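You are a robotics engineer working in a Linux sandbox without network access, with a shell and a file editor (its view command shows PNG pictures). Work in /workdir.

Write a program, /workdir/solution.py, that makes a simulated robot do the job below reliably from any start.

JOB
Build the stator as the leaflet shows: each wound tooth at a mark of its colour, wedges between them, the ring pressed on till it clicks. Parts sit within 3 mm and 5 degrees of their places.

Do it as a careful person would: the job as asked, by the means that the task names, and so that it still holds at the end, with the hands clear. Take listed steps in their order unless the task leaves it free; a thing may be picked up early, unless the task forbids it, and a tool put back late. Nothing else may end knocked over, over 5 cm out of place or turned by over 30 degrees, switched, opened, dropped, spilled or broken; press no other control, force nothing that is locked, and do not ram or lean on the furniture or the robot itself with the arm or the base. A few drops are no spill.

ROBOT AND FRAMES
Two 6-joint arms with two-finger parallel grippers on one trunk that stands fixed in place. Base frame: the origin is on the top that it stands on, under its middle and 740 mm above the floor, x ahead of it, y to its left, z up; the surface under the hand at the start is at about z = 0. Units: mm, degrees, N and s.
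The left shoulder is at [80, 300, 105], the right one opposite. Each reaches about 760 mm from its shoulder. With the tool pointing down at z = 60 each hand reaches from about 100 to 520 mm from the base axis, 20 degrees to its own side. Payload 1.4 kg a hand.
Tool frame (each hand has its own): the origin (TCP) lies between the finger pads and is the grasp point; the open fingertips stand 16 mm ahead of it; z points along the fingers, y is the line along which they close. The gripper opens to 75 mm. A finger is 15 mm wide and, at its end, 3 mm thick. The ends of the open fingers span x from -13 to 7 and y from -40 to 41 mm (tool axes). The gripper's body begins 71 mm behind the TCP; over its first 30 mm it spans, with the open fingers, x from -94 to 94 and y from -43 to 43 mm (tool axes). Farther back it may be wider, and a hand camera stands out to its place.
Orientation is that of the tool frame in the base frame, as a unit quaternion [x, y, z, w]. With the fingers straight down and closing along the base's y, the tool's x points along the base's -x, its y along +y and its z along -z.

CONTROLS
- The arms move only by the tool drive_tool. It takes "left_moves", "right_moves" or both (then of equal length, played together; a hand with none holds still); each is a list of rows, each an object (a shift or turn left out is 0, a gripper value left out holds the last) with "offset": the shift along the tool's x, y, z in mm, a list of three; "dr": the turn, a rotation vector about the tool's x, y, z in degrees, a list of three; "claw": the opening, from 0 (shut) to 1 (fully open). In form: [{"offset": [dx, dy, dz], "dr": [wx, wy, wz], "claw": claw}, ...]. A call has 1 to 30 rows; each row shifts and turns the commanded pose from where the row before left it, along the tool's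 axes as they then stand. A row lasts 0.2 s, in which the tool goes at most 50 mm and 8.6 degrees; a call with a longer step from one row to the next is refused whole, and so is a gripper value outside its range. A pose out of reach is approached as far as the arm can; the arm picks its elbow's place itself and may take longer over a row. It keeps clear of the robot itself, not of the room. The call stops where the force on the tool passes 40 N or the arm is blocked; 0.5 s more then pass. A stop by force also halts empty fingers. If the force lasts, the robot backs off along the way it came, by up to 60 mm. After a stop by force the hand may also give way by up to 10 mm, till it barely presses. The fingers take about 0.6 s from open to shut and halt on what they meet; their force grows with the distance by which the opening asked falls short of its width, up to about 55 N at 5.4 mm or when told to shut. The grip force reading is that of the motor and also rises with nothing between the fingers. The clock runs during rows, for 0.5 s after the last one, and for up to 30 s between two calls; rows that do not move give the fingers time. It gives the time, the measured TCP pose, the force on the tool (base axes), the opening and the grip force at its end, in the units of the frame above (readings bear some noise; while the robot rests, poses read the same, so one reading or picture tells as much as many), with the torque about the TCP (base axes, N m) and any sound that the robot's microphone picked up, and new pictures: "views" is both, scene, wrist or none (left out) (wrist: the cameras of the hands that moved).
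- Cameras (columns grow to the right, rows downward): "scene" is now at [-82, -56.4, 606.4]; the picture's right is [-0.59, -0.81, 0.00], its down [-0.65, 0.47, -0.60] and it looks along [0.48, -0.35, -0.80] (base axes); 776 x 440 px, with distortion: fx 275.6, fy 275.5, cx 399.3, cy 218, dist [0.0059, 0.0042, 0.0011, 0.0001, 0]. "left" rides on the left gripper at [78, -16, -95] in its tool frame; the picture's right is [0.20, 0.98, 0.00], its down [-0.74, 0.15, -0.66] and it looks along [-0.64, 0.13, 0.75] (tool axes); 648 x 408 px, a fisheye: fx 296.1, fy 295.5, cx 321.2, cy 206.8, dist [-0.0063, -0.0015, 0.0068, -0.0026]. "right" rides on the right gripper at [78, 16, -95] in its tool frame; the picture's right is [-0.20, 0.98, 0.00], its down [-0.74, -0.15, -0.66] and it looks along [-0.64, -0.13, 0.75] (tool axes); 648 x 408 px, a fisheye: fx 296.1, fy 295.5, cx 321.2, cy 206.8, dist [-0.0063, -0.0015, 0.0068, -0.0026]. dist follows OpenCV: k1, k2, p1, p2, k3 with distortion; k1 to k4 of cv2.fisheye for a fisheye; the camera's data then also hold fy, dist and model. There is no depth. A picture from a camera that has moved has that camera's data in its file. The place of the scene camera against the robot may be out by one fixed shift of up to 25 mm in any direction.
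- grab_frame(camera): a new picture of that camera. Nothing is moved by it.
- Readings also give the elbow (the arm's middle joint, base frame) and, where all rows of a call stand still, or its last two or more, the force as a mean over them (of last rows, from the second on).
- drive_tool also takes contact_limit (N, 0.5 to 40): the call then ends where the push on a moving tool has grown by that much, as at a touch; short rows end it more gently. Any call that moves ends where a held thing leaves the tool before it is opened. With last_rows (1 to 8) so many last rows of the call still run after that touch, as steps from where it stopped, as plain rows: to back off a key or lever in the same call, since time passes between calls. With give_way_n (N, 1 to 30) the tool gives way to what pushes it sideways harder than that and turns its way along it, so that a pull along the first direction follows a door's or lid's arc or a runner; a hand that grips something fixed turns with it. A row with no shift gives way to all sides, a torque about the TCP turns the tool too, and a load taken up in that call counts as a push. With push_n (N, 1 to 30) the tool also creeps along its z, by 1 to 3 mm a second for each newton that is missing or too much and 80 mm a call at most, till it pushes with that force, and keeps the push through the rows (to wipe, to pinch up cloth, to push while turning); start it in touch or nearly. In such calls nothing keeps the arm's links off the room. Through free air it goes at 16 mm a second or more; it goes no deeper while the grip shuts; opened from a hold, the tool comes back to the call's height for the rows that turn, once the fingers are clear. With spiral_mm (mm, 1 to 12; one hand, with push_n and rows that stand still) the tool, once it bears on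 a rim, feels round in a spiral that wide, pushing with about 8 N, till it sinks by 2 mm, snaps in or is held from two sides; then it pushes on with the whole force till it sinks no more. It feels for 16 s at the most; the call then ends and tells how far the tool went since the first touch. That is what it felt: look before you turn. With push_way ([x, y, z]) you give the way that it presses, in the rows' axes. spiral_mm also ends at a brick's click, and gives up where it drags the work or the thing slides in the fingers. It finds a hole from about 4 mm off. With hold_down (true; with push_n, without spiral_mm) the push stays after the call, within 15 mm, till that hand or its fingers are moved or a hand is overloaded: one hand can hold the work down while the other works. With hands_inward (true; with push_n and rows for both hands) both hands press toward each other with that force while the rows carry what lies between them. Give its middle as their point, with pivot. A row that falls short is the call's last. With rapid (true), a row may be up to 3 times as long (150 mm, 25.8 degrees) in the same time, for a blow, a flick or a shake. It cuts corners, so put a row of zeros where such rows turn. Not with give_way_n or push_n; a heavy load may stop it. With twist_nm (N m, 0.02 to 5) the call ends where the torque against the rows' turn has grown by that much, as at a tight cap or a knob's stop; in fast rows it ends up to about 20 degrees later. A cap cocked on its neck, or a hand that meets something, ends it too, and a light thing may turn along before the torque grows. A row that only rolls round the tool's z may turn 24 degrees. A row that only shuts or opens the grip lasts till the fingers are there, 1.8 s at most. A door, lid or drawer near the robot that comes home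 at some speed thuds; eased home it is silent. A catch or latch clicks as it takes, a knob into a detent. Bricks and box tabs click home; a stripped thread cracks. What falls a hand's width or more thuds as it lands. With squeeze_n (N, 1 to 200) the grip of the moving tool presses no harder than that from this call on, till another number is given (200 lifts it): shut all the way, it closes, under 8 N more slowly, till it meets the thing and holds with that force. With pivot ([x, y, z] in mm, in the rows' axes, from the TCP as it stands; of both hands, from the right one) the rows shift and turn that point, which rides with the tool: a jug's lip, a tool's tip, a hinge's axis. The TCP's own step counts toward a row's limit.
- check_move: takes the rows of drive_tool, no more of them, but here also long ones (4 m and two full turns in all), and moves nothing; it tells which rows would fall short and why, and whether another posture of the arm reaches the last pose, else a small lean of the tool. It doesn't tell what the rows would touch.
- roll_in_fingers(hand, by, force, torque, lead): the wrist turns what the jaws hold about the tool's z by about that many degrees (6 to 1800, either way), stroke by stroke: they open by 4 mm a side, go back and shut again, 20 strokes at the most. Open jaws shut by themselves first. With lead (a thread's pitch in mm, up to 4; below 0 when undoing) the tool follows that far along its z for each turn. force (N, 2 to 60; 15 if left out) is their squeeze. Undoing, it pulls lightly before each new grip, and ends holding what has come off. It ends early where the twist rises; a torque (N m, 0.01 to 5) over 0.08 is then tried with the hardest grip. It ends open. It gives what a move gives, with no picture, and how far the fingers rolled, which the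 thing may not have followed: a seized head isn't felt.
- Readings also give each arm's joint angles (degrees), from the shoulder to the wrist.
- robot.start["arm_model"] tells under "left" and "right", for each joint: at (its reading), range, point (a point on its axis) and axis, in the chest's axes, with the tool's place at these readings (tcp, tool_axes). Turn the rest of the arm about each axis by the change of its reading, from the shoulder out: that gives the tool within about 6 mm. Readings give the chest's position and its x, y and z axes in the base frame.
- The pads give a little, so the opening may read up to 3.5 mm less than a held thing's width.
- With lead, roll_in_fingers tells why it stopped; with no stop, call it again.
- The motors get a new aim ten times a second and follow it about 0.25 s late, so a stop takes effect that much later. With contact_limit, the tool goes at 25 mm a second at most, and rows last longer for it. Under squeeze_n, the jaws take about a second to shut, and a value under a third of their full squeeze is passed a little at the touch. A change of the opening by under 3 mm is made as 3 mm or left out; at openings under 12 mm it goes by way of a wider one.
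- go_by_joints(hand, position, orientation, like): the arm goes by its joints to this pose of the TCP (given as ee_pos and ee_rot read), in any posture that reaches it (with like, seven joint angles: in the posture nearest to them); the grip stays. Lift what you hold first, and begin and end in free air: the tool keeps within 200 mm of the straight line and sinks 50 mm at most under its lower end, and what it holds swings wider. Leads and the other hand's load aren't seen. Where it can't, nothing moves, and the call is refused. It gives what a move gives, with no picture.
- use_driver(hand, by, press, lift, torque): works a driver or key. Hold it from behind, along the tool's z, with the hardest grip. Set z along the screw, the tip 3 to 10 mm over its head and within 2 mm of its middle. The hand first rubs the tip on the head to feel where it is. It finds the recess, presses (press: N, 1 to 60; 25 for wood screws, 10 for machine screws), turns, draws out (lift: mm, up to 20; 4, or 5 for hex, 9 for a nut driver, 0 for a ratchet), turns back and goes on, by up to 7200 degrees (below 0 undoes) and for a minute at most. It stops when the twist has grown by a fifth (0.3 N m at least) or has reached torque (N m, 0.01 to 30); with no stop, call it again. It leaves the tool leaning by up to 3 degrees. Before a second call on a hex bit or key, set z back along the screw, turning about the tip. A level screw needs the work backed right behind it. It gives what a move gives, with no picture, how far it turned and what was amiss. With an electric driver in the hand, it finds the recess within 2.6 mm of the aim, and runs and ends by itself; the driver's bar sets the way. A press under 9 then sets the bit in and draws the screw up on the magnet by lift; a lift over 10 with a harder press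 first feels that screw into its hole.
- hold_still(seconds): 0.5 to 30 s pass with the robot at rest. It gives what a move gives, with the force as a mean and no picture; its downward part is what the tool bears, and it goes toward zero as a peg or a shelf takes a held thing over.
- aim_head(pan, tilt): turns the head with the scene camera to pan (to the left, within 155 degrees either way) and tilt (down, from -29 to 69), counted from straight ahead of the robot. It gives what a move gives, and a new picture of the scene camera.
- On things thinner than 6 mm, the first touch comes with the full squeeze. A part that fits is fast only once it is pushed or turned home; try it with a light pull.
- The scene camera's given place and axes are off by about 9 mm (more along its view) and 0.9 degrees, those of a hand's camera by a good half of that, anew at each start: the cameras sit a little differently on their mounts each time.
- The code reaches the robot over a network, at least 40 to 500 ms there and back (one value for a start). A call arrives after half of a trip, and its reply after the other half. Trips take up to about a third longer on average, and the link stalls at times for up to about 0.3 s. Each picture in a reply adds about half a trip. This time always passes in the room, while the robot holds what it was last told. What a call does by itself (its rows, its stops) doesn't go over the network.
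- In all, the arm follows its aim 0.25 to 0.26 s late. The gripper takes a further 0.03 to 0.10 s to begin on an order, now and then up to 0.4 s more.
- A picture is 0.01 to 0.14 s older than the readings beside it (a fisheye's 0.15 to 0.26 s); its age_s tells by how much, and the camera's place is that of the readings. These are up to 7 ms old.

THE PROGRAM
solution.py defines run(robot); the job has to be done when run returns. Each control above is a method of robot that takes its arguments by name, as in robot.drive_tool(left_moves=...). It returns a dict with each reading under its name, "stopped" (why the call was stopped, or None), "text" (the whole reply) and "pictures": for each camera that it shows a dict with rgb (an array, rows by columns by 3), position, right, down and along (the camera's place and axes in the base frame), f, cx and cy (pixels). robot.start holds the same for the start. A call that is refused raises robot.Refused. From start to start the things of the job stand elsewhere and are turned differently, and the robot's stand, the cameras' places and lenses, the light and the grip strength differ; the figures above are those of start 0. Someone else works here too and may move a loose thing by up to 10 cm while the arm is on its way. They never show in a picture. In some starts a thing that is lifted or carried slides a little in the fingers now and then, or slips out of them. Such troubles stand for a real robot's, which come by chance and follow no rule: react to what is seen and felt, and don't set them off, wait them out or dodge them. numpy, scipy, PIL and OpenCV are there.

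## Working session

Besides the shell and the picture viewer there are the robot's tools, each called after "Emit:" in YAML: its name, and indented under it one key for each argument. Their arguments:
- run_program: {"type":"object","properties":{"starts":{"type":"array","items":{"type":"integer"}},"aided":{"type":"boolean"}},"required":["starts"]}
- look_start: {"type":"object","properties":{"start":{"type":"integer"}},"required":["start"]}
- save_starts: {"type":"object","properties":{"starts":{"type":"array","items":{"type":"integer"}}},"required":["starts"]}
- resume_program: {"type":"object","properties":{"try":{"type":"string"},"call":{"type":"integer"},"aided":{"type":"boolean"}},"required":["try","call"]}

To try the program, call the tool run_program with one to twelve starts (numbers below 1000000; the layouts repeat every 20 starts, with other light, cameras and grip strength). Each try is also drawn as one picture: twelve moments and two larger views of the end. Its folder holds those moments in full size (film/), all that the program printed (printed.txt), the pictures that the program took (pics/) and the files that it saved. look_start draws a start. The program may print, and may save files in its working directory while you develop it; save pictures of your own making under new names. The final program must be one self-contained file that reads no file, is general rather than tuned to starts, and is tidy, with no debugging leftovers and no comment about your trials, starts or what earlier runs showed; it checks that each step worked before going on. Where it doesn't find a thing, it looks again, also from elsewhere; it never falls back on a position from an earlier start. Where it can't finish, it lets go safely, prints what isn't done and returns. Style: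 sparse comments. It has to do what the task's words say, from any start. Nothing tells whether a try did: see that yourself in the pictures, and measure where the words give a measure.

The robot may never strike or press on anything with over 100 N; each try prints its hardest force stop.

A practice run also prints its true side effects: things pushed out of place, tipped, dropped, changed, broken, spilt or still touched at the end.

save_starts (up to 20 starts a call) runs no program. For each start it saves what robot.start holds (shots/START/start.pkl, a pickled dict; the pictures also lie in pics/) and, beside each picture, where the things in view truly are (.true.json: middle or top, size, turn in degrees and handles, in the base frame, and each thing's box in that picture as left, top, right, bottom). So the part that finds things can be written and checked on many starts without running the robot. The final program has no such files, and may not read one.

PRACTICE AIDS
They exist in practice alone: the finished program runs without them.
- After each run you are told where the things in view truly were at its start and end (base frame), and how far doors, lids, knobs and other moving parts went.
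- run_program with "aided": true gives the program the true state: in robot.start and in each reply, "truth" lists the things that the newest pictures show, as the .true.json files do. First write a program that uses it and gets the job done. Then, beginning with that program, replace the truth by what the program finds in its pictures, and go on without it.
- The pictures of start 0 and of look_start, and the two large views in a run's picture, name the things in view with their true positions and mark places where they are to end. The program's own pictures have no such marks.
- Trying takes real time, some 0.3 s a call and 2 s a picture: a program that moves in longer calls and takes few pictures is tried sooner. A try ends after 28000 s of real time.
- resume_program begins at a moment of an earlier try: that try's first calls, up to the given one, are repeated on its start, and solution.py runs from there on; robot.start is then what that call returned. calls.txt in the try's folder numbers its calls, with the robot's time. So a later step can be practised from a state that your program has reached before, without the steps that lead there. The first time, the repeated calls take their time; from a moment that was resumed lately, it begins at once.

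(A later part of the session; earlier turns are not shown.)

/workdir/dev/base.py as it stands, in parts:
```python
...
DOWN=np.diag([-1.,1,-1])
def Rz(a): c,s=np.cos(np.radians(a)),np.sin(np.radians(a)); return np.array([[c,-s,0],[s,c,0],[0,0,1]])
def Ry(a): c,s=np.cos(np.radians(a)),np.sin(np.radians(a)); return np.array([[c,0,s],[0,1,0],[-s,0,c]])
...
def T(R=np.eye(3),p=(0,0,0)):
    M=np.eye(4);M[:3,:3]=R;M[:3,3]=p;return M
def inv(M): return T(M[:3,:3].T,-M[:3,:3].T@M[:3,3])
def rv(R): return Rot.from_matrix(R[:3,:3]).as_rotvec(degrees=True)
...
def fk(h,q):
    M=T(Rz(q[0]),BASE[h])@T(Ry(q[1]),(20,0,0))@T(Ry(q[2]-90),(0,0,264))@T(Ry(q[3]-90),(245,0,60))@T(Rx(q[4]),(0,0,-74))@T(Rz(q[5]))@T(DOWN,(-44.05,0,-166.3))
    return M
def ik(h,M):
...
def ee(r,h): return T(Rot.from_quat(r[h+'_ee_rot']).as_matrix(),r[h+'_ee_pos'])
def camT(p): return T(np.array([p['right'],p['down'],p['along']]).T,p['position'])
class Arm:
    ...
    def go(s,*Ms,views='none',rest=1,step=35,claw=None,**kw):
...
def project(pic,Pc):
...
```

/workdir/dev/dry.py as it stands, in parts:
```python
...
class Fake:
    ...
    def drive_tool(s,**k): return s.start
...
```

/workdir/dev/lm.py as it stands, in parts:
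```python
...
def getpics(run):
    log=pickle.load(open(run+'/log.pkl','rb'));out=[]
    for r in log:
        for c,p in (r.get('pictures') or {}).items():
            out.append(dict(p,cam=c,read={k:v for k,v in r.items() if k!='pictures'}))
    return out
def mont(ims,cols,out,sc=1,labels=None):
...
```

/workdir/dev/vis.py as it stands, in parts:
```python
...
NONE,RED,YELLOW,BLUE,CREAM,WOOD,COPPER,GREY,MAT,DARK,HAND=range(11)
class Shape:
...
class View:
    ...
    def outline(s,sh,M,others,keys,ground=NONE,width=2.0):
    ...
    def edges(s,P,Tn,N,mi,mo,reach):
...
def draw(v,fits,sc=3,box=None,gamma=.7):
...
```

View /workdir/dev/a.png

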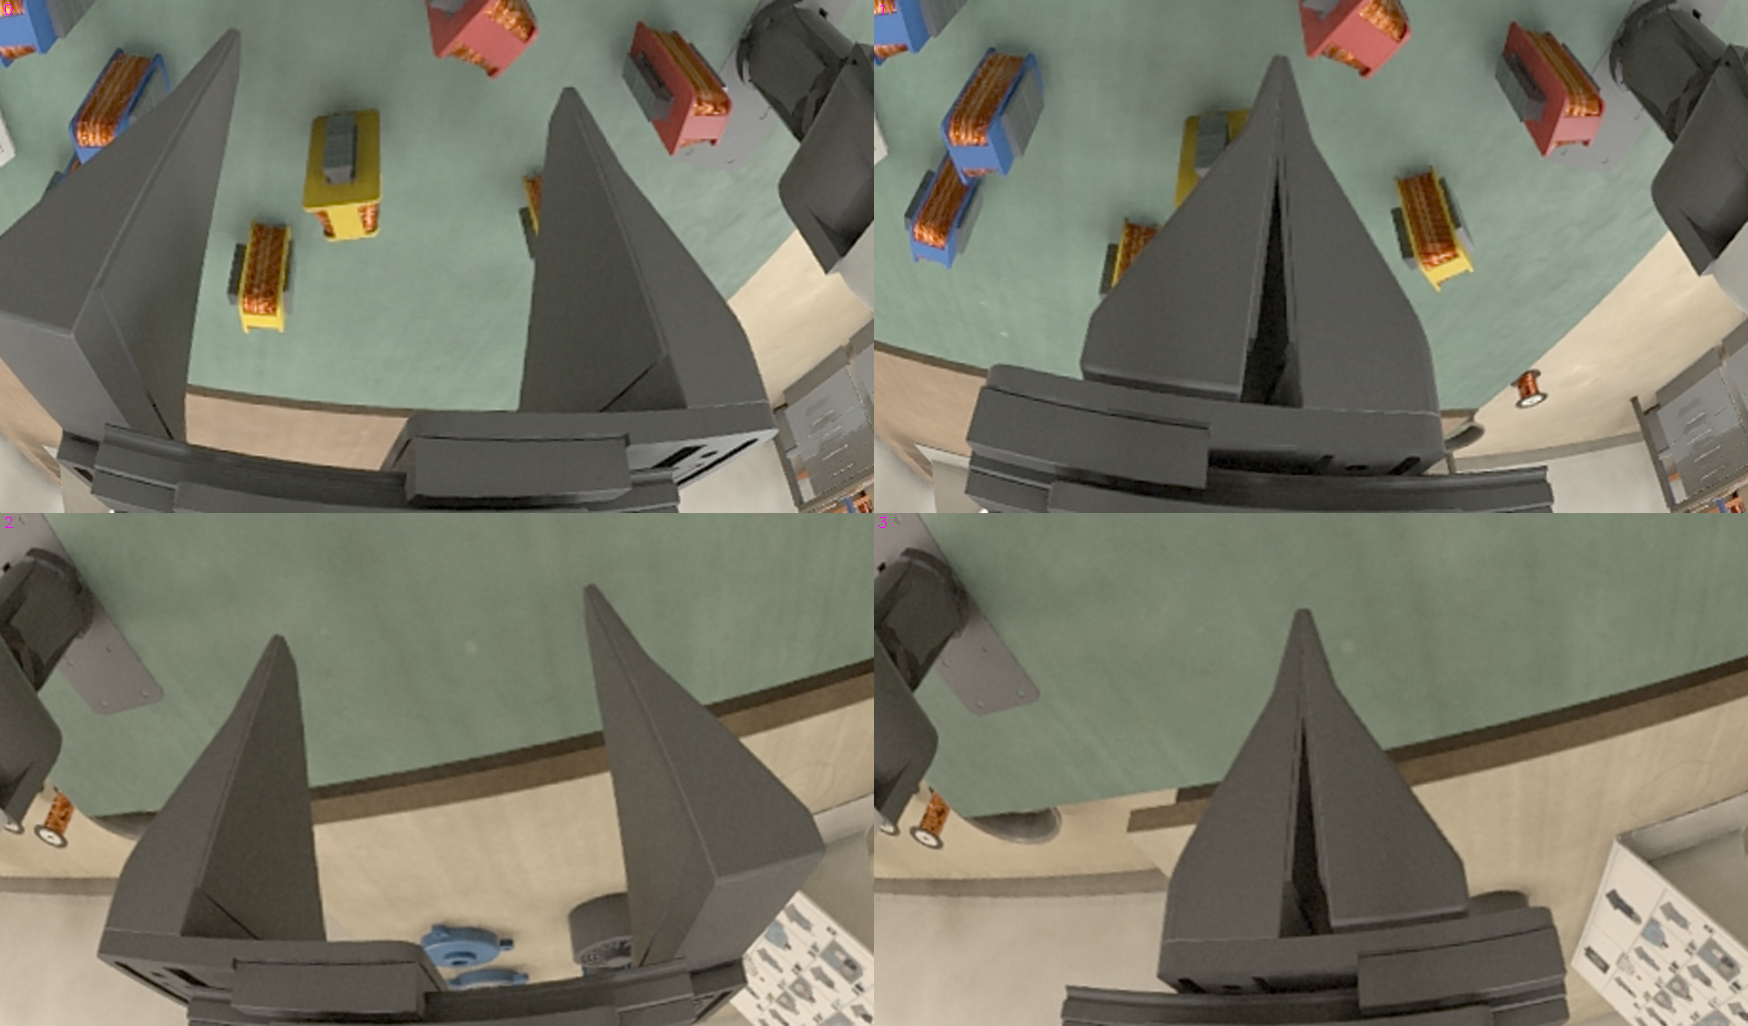

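```bash
cd /workdir; cat >> dev/models0.py <<'E'
FP=dict(z0=16,xa0=-4,xb0=3,yi0=0,yo0=1.5,z1=-8,xa1=-10,xb1=8,yi1=.3,yo1=7,z2=-45,xa2=-22,xb2=22,yi2=3,yo2=28)
def fingers(p,w,m=DARK):
    lv=lambda k,s:[[x,s*(w/2+y),p['z%d'%k]] for x in (p['xa%d'%k],p['xb%d'%k]) for y in (p['yi%d'%k],p['yo%d'%k])]
    return [(np.array(lv(k,s)+lv(k+1,s)),m) for s in (-1,1) for k in (0,1)]
E
cat > dev/t.py <<'E'
from ba import *
from models0 import *
G=[]
for s in [1,4,9,11,13,16,19,6]:
    P=getpics(f'/workdir/runs/006_start{s}')
    for k in (0,4):
        h=P[k]['cam'];M0=inv(camT(P[k]))@ee(P[k]['read'],h)
        U,_,Vt=np.linalg.svd(M0[:3,:3]);M0[:3,:3]=U@Vt
        G.append(dict(M0=M0,M=M0.copy(),vs=[(View(p),p['read'][h+'_width']) for p in P[k:k+4]],name=(s,h)))
par=dict(FP);free=[k for k in FP if k not in('z0','z2','yi0')]
for rd,reach in enumerate((14,12,8,6,4,3,2,2)):
    obs=[]
    for g in G:
        o=[]
        for v,w in g['vs']:
            sh=Shape(fingers(par,w));M=g['M'];i,N,mi,mo=v.outline(sh,M,[],[DARK],MAT)
            k=sh.pts[i,2]>-38;i,N,mi,mo=i[k],N[k],mi[k],mo[k]
            q,n,wt=v.edges(tf(M,sh.pts[i]),sh.tan[i]@M[:3,:3].T,N@M[:3,:3].T,mi,mo,reach);o.append((sh.ref[i],q,n,wt))
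        obs.append(o)
    def res(x,det=False):
        p=dict(par);p.update(zip(free,x));out=[];D=[]
        for n,(g,o) in enumerate(zip(G,obs)):
            d=x[len(free)+6*n:][:6];M=g['M']@T(rm(d[3:]),d[:3]);E=inv(M)@g['M0'];dc=inv(M)[:3,3]-inv(g['M0'])[:3,3];out.append(np.r_[dc/3,rv(E)/.3]*.5);D.append([])
            for (v,w),(ref,q,nn,wt) in zip(g['vs'],o):
                V=np.vstack([a for a,_ in fingers(p,w)]);a,b,t=ref.T;X=V[a.astype(int)]*(1-t[:,None])+V[b.astype(int)]*t[:,None]
                uv=project(v.pic,tf(M,X));e=((uv-q)*nn).sum(1);out.append(e*np.sqrt(wt));D[-1].append(dict(uv=uv,w=wt,e=e))
        out.append([(p[k]-FP[k])/15 for k in free])
        return D if det else np.concatenate(out)
    s=least_squares(res,np.r_[[par[k] for k in free],np.zeros(6*len(G))],loss='soft_l1' if rd<4 else 'cauchy',f_scale=max(.5,reach/4),max_nfev=5)
    D=res(s.x,True);par.update(zip(free,s.x))
    for n,g in enumerate(G): d=s.x[len(free)+6*n:][:6];g['M']=g['M']@T(rm(d[3:]),d[:3])
print({k:round(float(v),2) for k,v in par.items()})
for g,d in zip(G,D): print(g['name'],inv(g['M'])[:3,3]-inv(g['M0'])[:3,3],rv(inv(g['M'])@g['M0']),[round(float(np.mean((f['w']>.3)&(abs(f['e'])<1))),2) for f in d])
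mont([draw(G[a]['vs'][b][0],[D[a][b]],2,(130,130,530,340)) for a,b in ((0,0),(4,1),(7,0),(11,3))],2,'a.png')
E
cd dev; export OMP_NUM_THREADS=1; time python3 t.py
```

```text
{'z0': 16.0, 'xa0': -8.9, 'xb0': 3.5, 'yi0': 0.0, 'yo0': 2.74, 'z1': -11.13, 'xa1': -31.83, 'xb1': 3.56, 'yi1': 0.67, 'yo1': 7.58, 'z2': -45.0, 'xa2': -62.94, 'xb2': 3.77, 'yi2': 3.04, 'yo2': 21.51}
(1, 'left') [-4.77  3.04 -3.31] [-0.66 -0.18 -0.19] [0.89, 0.78, 0.69, 0.08]
(1, 'right') [ 0.54 -2.43 -5.53] [-0.39 -0.23 -0.29] [0.99, 0.86, 0.79, 0.03]
(4, 'left') [ 5.68 -5.87 -7.48] [ 0.05 -0.2   0.15] [0.87, 0.96, 0.72, 0.03]
(4, 'right') [ 1.   -0.92  2.1 ] [-0.03 -0.25  0.35] [0.99, 0.93, 0.87, 0.03]
(9, 'left') [-8.4   5.64  5.6 ] [-0.07 -0.12 -0.07] [0.86, 0.65, 0.67, 0.03]
(9, 'right') [ 2.74 -3.25  2.43] [ 0.1  -0.38 -0.25] [0.87, 0.7, 0.75, 0.03]
(11, 'left') [ 2.47  2.53 -1.64] [-0.71  0.77 -0.33] [0.89, 0.81, 0.72, 0.02]
(11, 'right') [-9.56 -9.34  6.23] [-0.35  0.1   0.1 ] [0.95, 0.75, 0.67, 0.03]
(13, 'left') [ 5.03 -0.77 -1.89] [ 0.09 -0.47  0.53] [0.9, 0.97, 0.77, 0.03]
(13, 'right') [ 1.71  1.99 -2.17] [-0.31 -0.52 -0.18] [0.99, 0.89, 0.76, 0.03]
(16, 'left') [ 0.05 -0.38  0.21] [0.03 0.34 0.54] [0.92, 0.84, 0.74, 0.02]
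(16, 'right') [-1.8   0.32  0.56] [-0.05  0.11  0.18] [0.98, 0.91, 0.81, 0.02]
(19, 'left') [-2.06 -2.82  1.31] [ 0.22 -0.02  0.01] [0.88, 0.84, 0.8, 0.03]
(19, 'right') [ 0.7   2.75 -5.46] [-0.39 -0.46  0.05] [0.99, 0.98, 0.72, 0.03]
(6, 'left') [-3.16  0.48 -2.95] [-0.61  0.27  0.19] [0.89, 0.85, 0.8, 0.03]
(6, 'right') [ 0.43  2.65 -1.5 ] [-0.24  0.27  0.08] [0.96, 0.85, 0.74, 0.02]
real	0m28.102s
user	0m27.151s
sys	0m0.864s
```

View /workdir/dev/a.png

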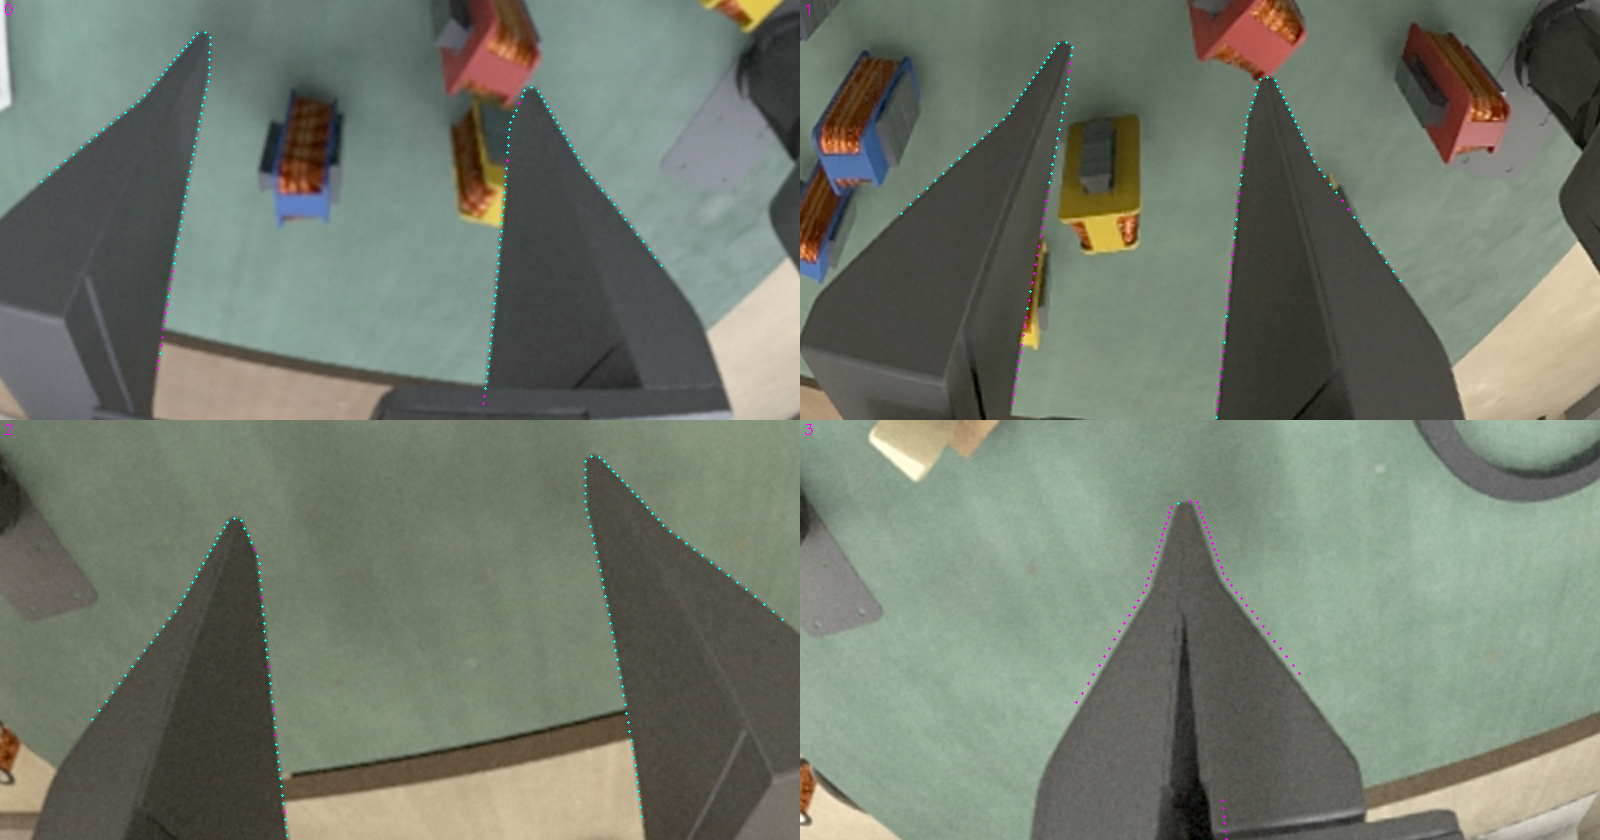

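```bash
cd /workdir/dev; export OMP_NUM_THREADS=1; sed -i "s/for p in P\[k:k+4\]/for p in P[k:k+3]/; s/not in('z0','z2','yi0')/not in('z0','z2')/; s/(11,3)/(11,2)/" t.py; echo "pickle.dump({g['name']:inv(g['M']) for g in G},open('mount.pkl','wb')); print(np.mean([inv(g['M'])[:3,3]-inv(g['M0'])[:3,3] for g in G],0))" >> t.py; python3 t.py | cut -c1-330 | sed -n '1,5p;18p'; cp t.py fitfinger.py
cat > t.py <<'E'
from ba import *
from models0 import *
P=getpics('/workdir/runs/005_start16');par,Ms=pickle.load(open('h.pkl','rb'));mt=pickle.load(open('mount.pkl','rb'))
obs=[(P[k],M) for k,M in zip((0,1,2,3,4,5,6,7,8,18,27,29,30),Ms)]
def res(x,det=False):
    out=[]
    for p,M in obs:
        h=p['cam'];q=ik(h,ee(p['read'],h));d=x[:6] if h=='right' else x[6:12];M=M.copy();M[:3,3]*=x[15]
        O=fk(h,q+d)@mt[(16,h)]@M;E=inv(T(Rz(x[14]),(x[12],x[13],0)))@O
        out.append(np.r_[E[:3,3]/1.5,rv(E)/.4])
        if det: print(h,q.round(),E[:3,3],rv(E))
    return np.r_[np.concatenate(out),x[:12]/1.5]
s=least_squares(res,np.r_[np.zeros(12),355,-70,58,1]);print(s.x,s.x[-1]);res(s.x,True)
E
python3 t.py
```

```text
{'z0': 16.0, 'xa0': -8.52, 'xb0': 3.6, 'yi0': -0.07, 'yo0': 2.8, 'z1': -10.78, 'xa1': -31.75, 'xb1': 3.46, 'yi1': 0.71, 'yo1': 7.67, 'z2': -45.0, 'xa2': -63.11, 'xb2': 3.71, 'yi2': 3.07, 'yo2': 21.67}
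(1, 'left') [-4.7   3.05 -3.35] [-0.67 -0.15 -0.16] [0.89, 0.77, 0.75]
(1, 'right') [ 0.56 -2.3  -5.51] [-0.35 -0.19 -0.27] [0.99, 0.87, 0.79]
(4, 'left') [ 5.67 -6.12 -7.43] [-0.01 -0.15  0.09] [0.88, 0.94, 0.75]
(4, 'right') [ 1.   -0.74  2.17] [ 0.03 -0.19  0.4 ] [0.99, 0.94, 0.86]
[-0.59 -0.39 -0.8 ]
[  0.63   0.16  -0.67  -2.7    1.89   1.57   1.61  -0.13   0.46   0.25   0.89  -0.01 365.15 -50.49  61.17   0.98] 0.9821233602137128
right [38. 43. 51. 80.  0.  0.] [2.26 0.03 0.86] [ 0.03 -0.04  0.05]
right [38. 36. 64. 77.  0.  0.] [1.71 0.4  0.64] [ 0.05 -0.03 -0.07]
right [46. 36. 64. 77. -0. 43.] [0.63 1.69 0.44] [-0.05  0.18  0.12]
right [50. 21. 88. 69. -1. 94.] [0.08 2.86 0.58] [-0.12  0.04  0.08]
right [ 29.  34.  68.  76.   0. -43.] [-0.17 -2.78  0.21] [ 0.2  -0.15 -0.23]
right [ 26.  19.  89.  69.   0. -95.] [-2.92 -2.59 -0.54] [ 0.15 -0.13 -0.34]
right [38. 38. 55. 84.  0. -0.] [ 1.51 -0.23  0.47] [-0.    0.02  0.14]
right [ 38.  -2. 112.  40.   0.   0.] [0.17 0.35 0.37] [0.13 0.17 0.  ]
left [-26.  -6. 113.  49.  -2.   2.] [ 0.68 -0.18 -1.08] [ 0.18 -0.24  0.21]
left [-45.  11.  75.  85.   1. -15.] [-1.32  0.08  1.24] [ 0.11  0.2  -0.  ]
right [ 28.  -7. 111.  74.   0.   1.] [-0.91  0.97 -1.31] [0.24 0.38 0.08]
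right [ 41. -18. 121.  77.  -0.  77.] [-1.09  2.11 -1.03] [-0.13  0.18  0.16]
right [ 27. -15. 119.  51.  -1.  -1.] [-0.64 -2.71  0.72] [ 0.05  0.16 -0.21]
```

```bash
cd /workdir
cat > solution.py <<'E'
import sys; sys.path.insert(0,'/workdir/dev')
from base import *
import time
def run(robot):
    log=[]
    L=Arm(robot,'left',log);R=Arm(robot,'right',log)
    def P(p,yaw,pitch=0,bear=0): return T(Rz(bear)@Ry(-pitch)@Rz(yaw-bear)@DOWN,p)
    def jgo(A,q,**k):
        q0=ik(A.h,A.cmd);return A.go(*[fk(A.h,q0+(np.array(q)-q0)*t) for t in np.linspace(0,1,6)[1:]],**k)
    def chk(A,*Ms):
        rows=[];c=A.cmd
        for M in Ms: D=inv(c)@M;rows.append({'offset':D[:3,3].tolist(),'dr':rv(D).tolist()});c=M
        return robot.check_move(**{A.h+'_moves':rows})
    L.go(P((330,296,150),0));R.go(P((330,-296,150),0))
    jgo(L,(0,-45,75,80,0,0))
    t=time.time()
    r=chk(R,P((150,-300,48),0));print(r)
    r=chk(R,P((300,-300,48),0));print(r)
    for roll in (0,45,70,90,115,-45,-70,-90,-115):
        for rr in (80,95,110,125,140,160,180):
            r=chk(R,P((300,-300,48),roll),P((60+rr,-300,48),roll));print('B',roll,rr,r['text'][:170].replace('\n',' | '))
    for yaw in (0,45,90,135,180):
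        for x in (70,90,110,130,150):
            r=chk(R,P((250,0,60),yaw*.5+30),P((200,0,60),yaw),P((x,0,60),yaw));print('P',yaw,x,r['text'][:170].replace('\n',' | '))
    print(time.time()-t)
    jgo(R,(0,-45,75,80,0,0),views='both')
    jgo(R,ik('right',P((330,-296,150),0)))
    R.go(P((400,-420,60),0));R.go(P((400,-420,30),0),claw=0,rest=4)
    def rep(n,r): print(n,A.cmd[:3,3],r['right_ee_pos'],ik('right',A.cmd)-ik('right',ee(r,'right')),r['right_ft_force'],r['right_ft_torque'],r['stopped'],r['time_s'])
    A=R
    for z in (25,20,15,10,5,0,-10,-20,-30,-10,10,30): rep('z',R.go(P((400,-420,z),0),rest=2))
    r=R.go(P((400,-420,-20),0),contact_limit=4);print(r['text']);rep('cl',r)
    r=robot.drive_tool(right_moves=[{'offset':[0,0,-20]}]);rep('up20',r)
    r=robot.drive_tool(right_moves=[{'offset':[0,0,0]}]*15,push_n=20);print(r['text']);rep('push',r)
    r=robot.drive_tool(right_moves=[{'offset':[0,0,0]}]);rep('after',r)
    r=robot.drive_tool(right_moves=[{'offset':[0,0,-20]}]);rep('up20',r)
    r=robot.drive_tool(right_moves=[{'offset':[0,0,-40]}]);rep('up40',r)
    pickle.dump(log,open('log.pkl','wb'))
E
```

```text
(no output)
```

Emit:
run_program:
  starts: [9]
  aided: true

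```text
start 9: the program crashed; ended at 3 s after 2 calls; force stops 0; side effects: none; picture: runs/007_start9/film.png
truly, at the start (base frame, mm): red wound tooth middle [464.0, 248.0, 34.0], turned -18.0 degrees; yellow wound tooth middle [166.0, 438.0, 34.0], turned 47.0 degrees; blue wound tooth middle [410.0, 405.0, 34.0], turned 13.0 degrees; red wound tooth middle [150.0, 331.0, 34.0], turned 15.0 degrees; yellow wound tooth middle [329.0, 519.0, 34.0], turned 8.0 degrees; blue wound tooth middle [450.0, 487.0, 34.0], turned -9.0 degrees; red wound tooth middle [261.0, 314.0, 34.0], turned -23.0 degrees; yellow wound tooth middle [293.0, 417.0, 34.0], turned -68.0 degrees; blue wound tooth middle [447.0, 345.0, 34.0], turned 12.0 degrees; cream spacer wedge middle [189.0, -37.0, 45.0], turned -116.0 degrees; cream spacer wedge middle [167.0, -84.0, 45.0], turned -116.0 degrees; cream spacer wedge middle [144.0, -131.0, 45.0], turned -116.0 degrees; cream spacer wedge middle [225.0, -54.0, 45.0], turned -116.0 degrees; cream spacer wedge middle [203.0, -101.0, 45.0], turned -116.0 degrees; cream spacer wedge middle [181.0, -148.0, 45.0], turned -116.0 degrees; cream spacer wedge middle [261.0, -72.0, 45.0], turned -116.0 degrees
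truly, at the end (base frame, mm): red wound tooth middle [464.0, 248.0, 34.0], turned -18.0 degrees; blue wound tooth middle [410.0, 405.0, 34.0], turned 13.0 degrees; red wound tooth middle [150.0, 331.0, 34.0], turned 15.0 degrees; yellow wound tooth middle [329.0, 519.0, 34.0], turned 8.0 degrees; blue wound tooth middle [450.0, 487.0, 34.0], turned -9.0 degrees; red wound tooth middle [261.0, 314.0, 34.0], turned -23.0 degrees; yellow wound tooth middle [293.0, 417.0, 34.0], turned -68.0 degrees; blue wound tooth middle [447.0, 345.0, 34.0], turned 12.0 degrees; cream spacer wedge middle [189.0, -37.0, 45.0], turned -116.0 degrees; cream spacer wedge middle [167.0, -84.0, 45.0], turned -116.0 degrees; cream spacer wedge middle [144.0, -131.0, 45.0], turned -116.0 degrees; cream spacer wedge middle [225.0, -54.0, 45.0], turned -116.0 degrees; cream spacer wedge middle [203.0, -101.0, 45.0], turned -116.0 degrees; cream spacer wedge middle [181.0, -148.0, 45.0], turned -116.0 degrees; cream spacer wedge middle [261.0, -72.0, 45.0], turned -116.0 degrees; cream spacer wedge middle [239.0, -119.0, 45.0], turned -116.0 degrees
Traceback (most recent call last):
  File "solution.py", line 15, in run
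    jgo(L,(0,-45,75,80,0,0))
    ~~~^^^^^^^^^^^^^^^^^^^^^
  File "solution.py", line 9, in jgo
    q0=ik(A.h,A.cmd);return A.go(*[fk(A.h,q0+(np.array(q)-q0)*t) for t in np.linspace(0,1,6)[1:]],**k)
                            ~~~~^^^^^^^^^^^^^^^^^^^^^^^^^^^^^^^^^^^^^^^^^^^^^^^^^^^^^^^^^^^^^^^^^^^^^^
  File "/workdir/dev/base.py", line 46, in go
    q=ik(s.h,M); assert q is not None and q[3]<88 and abs(q[5])<118,q
                        ^^^^^^^^^^^^^^^^^^^^^^^^^^^^^^^^^^^^^^^^^^^
AssertionError: [ 180.    -21.58   78.71  192.87   -0.   -180.  ]
```

```bash
cd /workdir; ls; cat dev/base.py; cat solution.py
```

```text
dev
pics
runs
shots
solution.py
start0
import numpy as np, pickle, cv2
from scipy.spatial.transform import Rotation as Rot
np.set_printoptions(precision=2,suppress=True,linewidth=200)
DOWN=np.diag([-1.,1,-1])
def Rz(a): c,s=np.cos(np.radians(a)),np.sin(np.radians(a)); return np.array([[c,-s,0],[s,c,0],[0,0,1]])
def Ry(a): c,s=np.cos(np.radians(a)),np.sin(np.radians(a)); return np.array([[c,0,s],[0,1,0],[-s,0,c]])
def Rx(a): c,s=np.cos(np.radians(a)),np.sin(np.radians(a)); return np.array([[1,0,0],[0,c,-s],[0,s,c]])
def T(R=np.eye(3),p=(0,0,0)):
    M=np.eye(4);M[:3,:3]=R;M[:3,3]=p;return M
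def inv(M): return T(M[:3,:3].T,-M[:3,:3].T@M[:3,3])
def rv(R): return Rot.from_matrix(R[:3,:3]).as_rotvec(degrees=True)
def rm(v): return Rot.from_rotvec(v,degrees=True).as_matrix()
def tf(M,P): return np.asarray(P)@M[:3,:3].T+M[:3,3]
BASE={'left':np.array([60.,300,105]),'right':np.array([60.,-300,105])}
# own joint convention: yaw (ccw), shoulder, elbow, pitch, side (0 = straight), roll (ccw from above)
def fk(h,q):
    M=T(Rz(q[0]),BASE[h])@T(Ry(q[1]),(20,0,0))@T(Ry(q[2]-90),(0,0,264))@T(Ry(q[3]-90),(245,0,60))@T(Rx(q[4]),(0,0,-74))@T(Rz(q[5]))@T(DOWN,(-44.05,0,-166.3))
    return M
def ik(h,M):
    C=M[:3,3]-44.05*M[:3,0]-166.3*M[:3,2]-BASE[h]
    a=np.degrees(np.arctan2(C[1],C[0]))
    N=Rz(-a)@M[:3,:3]@DOWN
    side=np.degrees(np.arcsin(-N[1,2])); pit=np.arctan2(N[0,2],N[2,2]); roll=np.degrees(np.arctan2(N[1,0],N[1,1]))
    r=np.hypot(C[0],C[1])+74*np.sin(pit)-20; z=C[2]+74*np.cos(pit)
    L=np.hypot(245,60); D=np.hypot(r,z)
    c1=(264**2+D*D-L*L)/(2*264*D); c2=(264**2+L*L-D*D)/(2*264*L)
    if abs(c1)>1: return None
    sh=90-np.degrees(np.arctan2(z,r)+np.arccos(c1))
    el=180-np.degrees(np.arccos(c2))+np.degrees(np.arctan2(60,245))
    return np.array([a,sh,el,np.degrees(pit)+180-sh-el,side,roll])
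def ee(r,h): return T(Rot.from_quat(r[h+'_ee_rot']).as_matrix(),r[h+'_ee_pos'])
def camT(p): return T(np.array([p['right'],p['down'],p['along']]).T,p['position'])
class Arm:
    def __init__(s,robot,h,log):
        s.robot=robot;s.h=h;s.cmd=ee(robot.start,h);s.log=log;s.r=robot.start
    def rows(s,M,step=35,turn=8):
        d=M[:3,3]-s.cmd[:3,3];w=rv(s.cmd[:3,:3].T@M[:3,:3])
        n=int(max(1,np.ceil(np.linalg.norm(d)/step),np.ceil(np.linalg.norm(w)/turn)))
        rows=[];Rc=s.cmd[:3,:3]
        for i in range(n):
            rows.append({'offset':(Rc.T@d/n).tolist(),'dr':(w/n).tolist()});Rc=Rc@rm(w/n)
        s.cmd=M.copy();return rows
    def go(s,*Ms,views='none',rest=1,step=35,claw=None,**kw):
        rows=[]
        for M in Ms:
            q=ik(s.h,M); assert q is not None and q[3]<88 and abs(q[5])<118,q
            rows+=s.rows(M,step)
        if claw is not None: rows[0]['claw']=claw
        rows+=[{'offset':[0,0,0]} for _ in range(rest)]
        while len(rows)>30:
            s.robot.drive_tool(**{s.h+'_moves':rows[:25]});rows=rows[25:]
        r=s.robot.drive_tool(**{s.h+'_moves':rows},views=views,**kw)
        s.r=r;s.log.append(dict(r,hand=s.h,cmd=s.cmd.copy()))
        if r['stopped'] or 'reach' in r['text']: print('!!',r['text'])
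        return r
def project(pic,Pc):
    Pc=np.asarray(Pc,float);k=np.asarray(pic['dist']);x,y,z=Pc[...,0],Pc[...,1],Pc[...,2]
    if pic['model']=='fisheye':
        r=np.hypot(x,y)+1e-9;t=np.arctan2(r,z);t2=t*t
        s=t*(1+t2*(k[0]+t2*(k[1]+t2*(k[2]+t2*k[3]))))/r;u,v=x*s,y*s
    else:
        a,b=x/z,y/z;r2=a*a+b*b;g=1+r2*(k[0]+r2*(k[1]+r2*k[4]))
        u=a*g+2*k[2]*a*b+k[3]*(r2+2*a*a);v=b*g+k[2]*(r2+2*b*b)+2*k[3]*a*b
    return np.stack([pic['f']*u+pic['cx'],pic['fy']*v+pic['cy']],-1)
def rays(pic,uv):
    uv=np.asarray(uv,float).reshape(-1,1,2);K=np.array([[pic['f'],0,pic['cx']],[0,pic['fy'],pic['cy']],[0,0,1]]);k=np.asarray(pic['dist'],float)
    if pic['model']=='fisheye':
        u=(uv[:,0]-K[:2,2])/[K[0,0],K[1,1]];r=np.hypot(*u.T)+1e-9;t=r.copy()
        for _ in range(8): t2=t*t;t=r/(1+t2*(k[0]+t2*(k[1]+t2*(k[2]+t2*k[3]))))
        return np.c_[u*(np.sin(t)/r)[:,None],np.cos(t)]
    u=cv2.undistortPoints(uv,K,k)[:,0];d=np.c_[u,np.ones(len(u))];return d/np.linalg.norm(d,axis=1)[:,None]
def onplane(pic,uv,z,C=None):
    C=camT(pic) if C is None else C;d=rays(pic,uv)@C[:3,:3].T
    return C[:3,3]+d*((z-C[2,3])/d[:,2])[:,None]
import sys; sys.path.insert(0,'/workdir/dev')
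from base import *
import time
def run(robot):
    log=[]
    L=Arm(robot,'left',log);R=Arm(robot,'right',log)
    def P(p,yaw,pitch=0,bear=0): return T(Rz(bear)@Ry(-pitch)@Rz(yaw-bear)@DOWN,p)
    def jgo(A,q,**k):
        q0=ik(A.h,A.cmd);return A.go(*[fk(A.h,q0+(np.array(q)-q0)*t) for t in np.linspace(0,1,6)[1:]],**k)
    def chk(A,*Ms):
        rows=[];c=A.cmd
        for M in Ms: D=inv(c)@M;rows.append({'offset':D[:3,3].tolist(),'dr':rv(D).tolist()});c=M
        return robot.check_move(**{A.h+'_moves':rows})
    L.go(P((330,296,150),0));R.go(P((330,-296,150),0))
    jgo(L,(0,-45,75,80,0,0))
    t=time.time()
    r=chk(R,P((150,-300,48),0));print(r)
    r=chk(R,P((300,-300,48),0));print(r)
    for roll in (0,45,70,90,115,-45,-70,-90,-115):
        for rr in (80,95,110,125,140,160,180):
            r=chk(R,P((300,-300,48),roll),P((60+rr,-300,48),roll));print('B',roll,rr,r['text'][:170].replace('\n',' | '))
    for yaw in (0,45,90,135,180):
        for x in (70,90,110,130,150):
            r=chk(R,P((250,0,60),yaw*.5+30),P((200,0,60),yaw),P((x,0,60),yaw));print('P',yaw,x,r['text'][:170].replace('\n',' | '))
    print(time.time()-t)
    jgo(R,(0,-45,75,80,0,0),views='both')
    jgo(R,ik('right',P((330,-296,150),0)))
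    R.go(P((400,-420,60),0));R.go(P((400,-420,30),0),claw=0,rest=4)
    def rep(n,r): print(n,A.cmd[:3,3],r['right_ee_pos'],ik('right',A.cmd)-ik('right',ee(r,'right')),r['right_ft_force'],r['right_ft_torque'],r['stopped'],r['time_s'])
    A=R
    for z in (25,20,15,10,5,0,-10,-20,-30,-10,10,30): rep('z',R.go(P((400,-420,z),0),rest=2))
    r=R.go(P((400,-420,-20),0),contact_limit=4);print(r['text']);rep('cl',r)
    r=robot.drive_tool(right_moves=[{'offset':[0,0,-20]}]);rep('up20',r)
    r=robot.drive_tool(right_moves=[{'offset':[0,0,0]}]*15,push_n=20);print(r['text']);rep('push',r)
    r=robot.drive_tool(right_moves=[{'offset':[0,0,0]}]);rep('after',r)
    r=robot.drive_tool(right_moves=[{'offset':[0,0,-20]}]);rep('up20',r)
    r=robot.drive_tool(right_moves=[{'offset':[0,0,-40]}]);rep('up40',r)
    pickle.dump(log,open('log.pkl','wb'))
```

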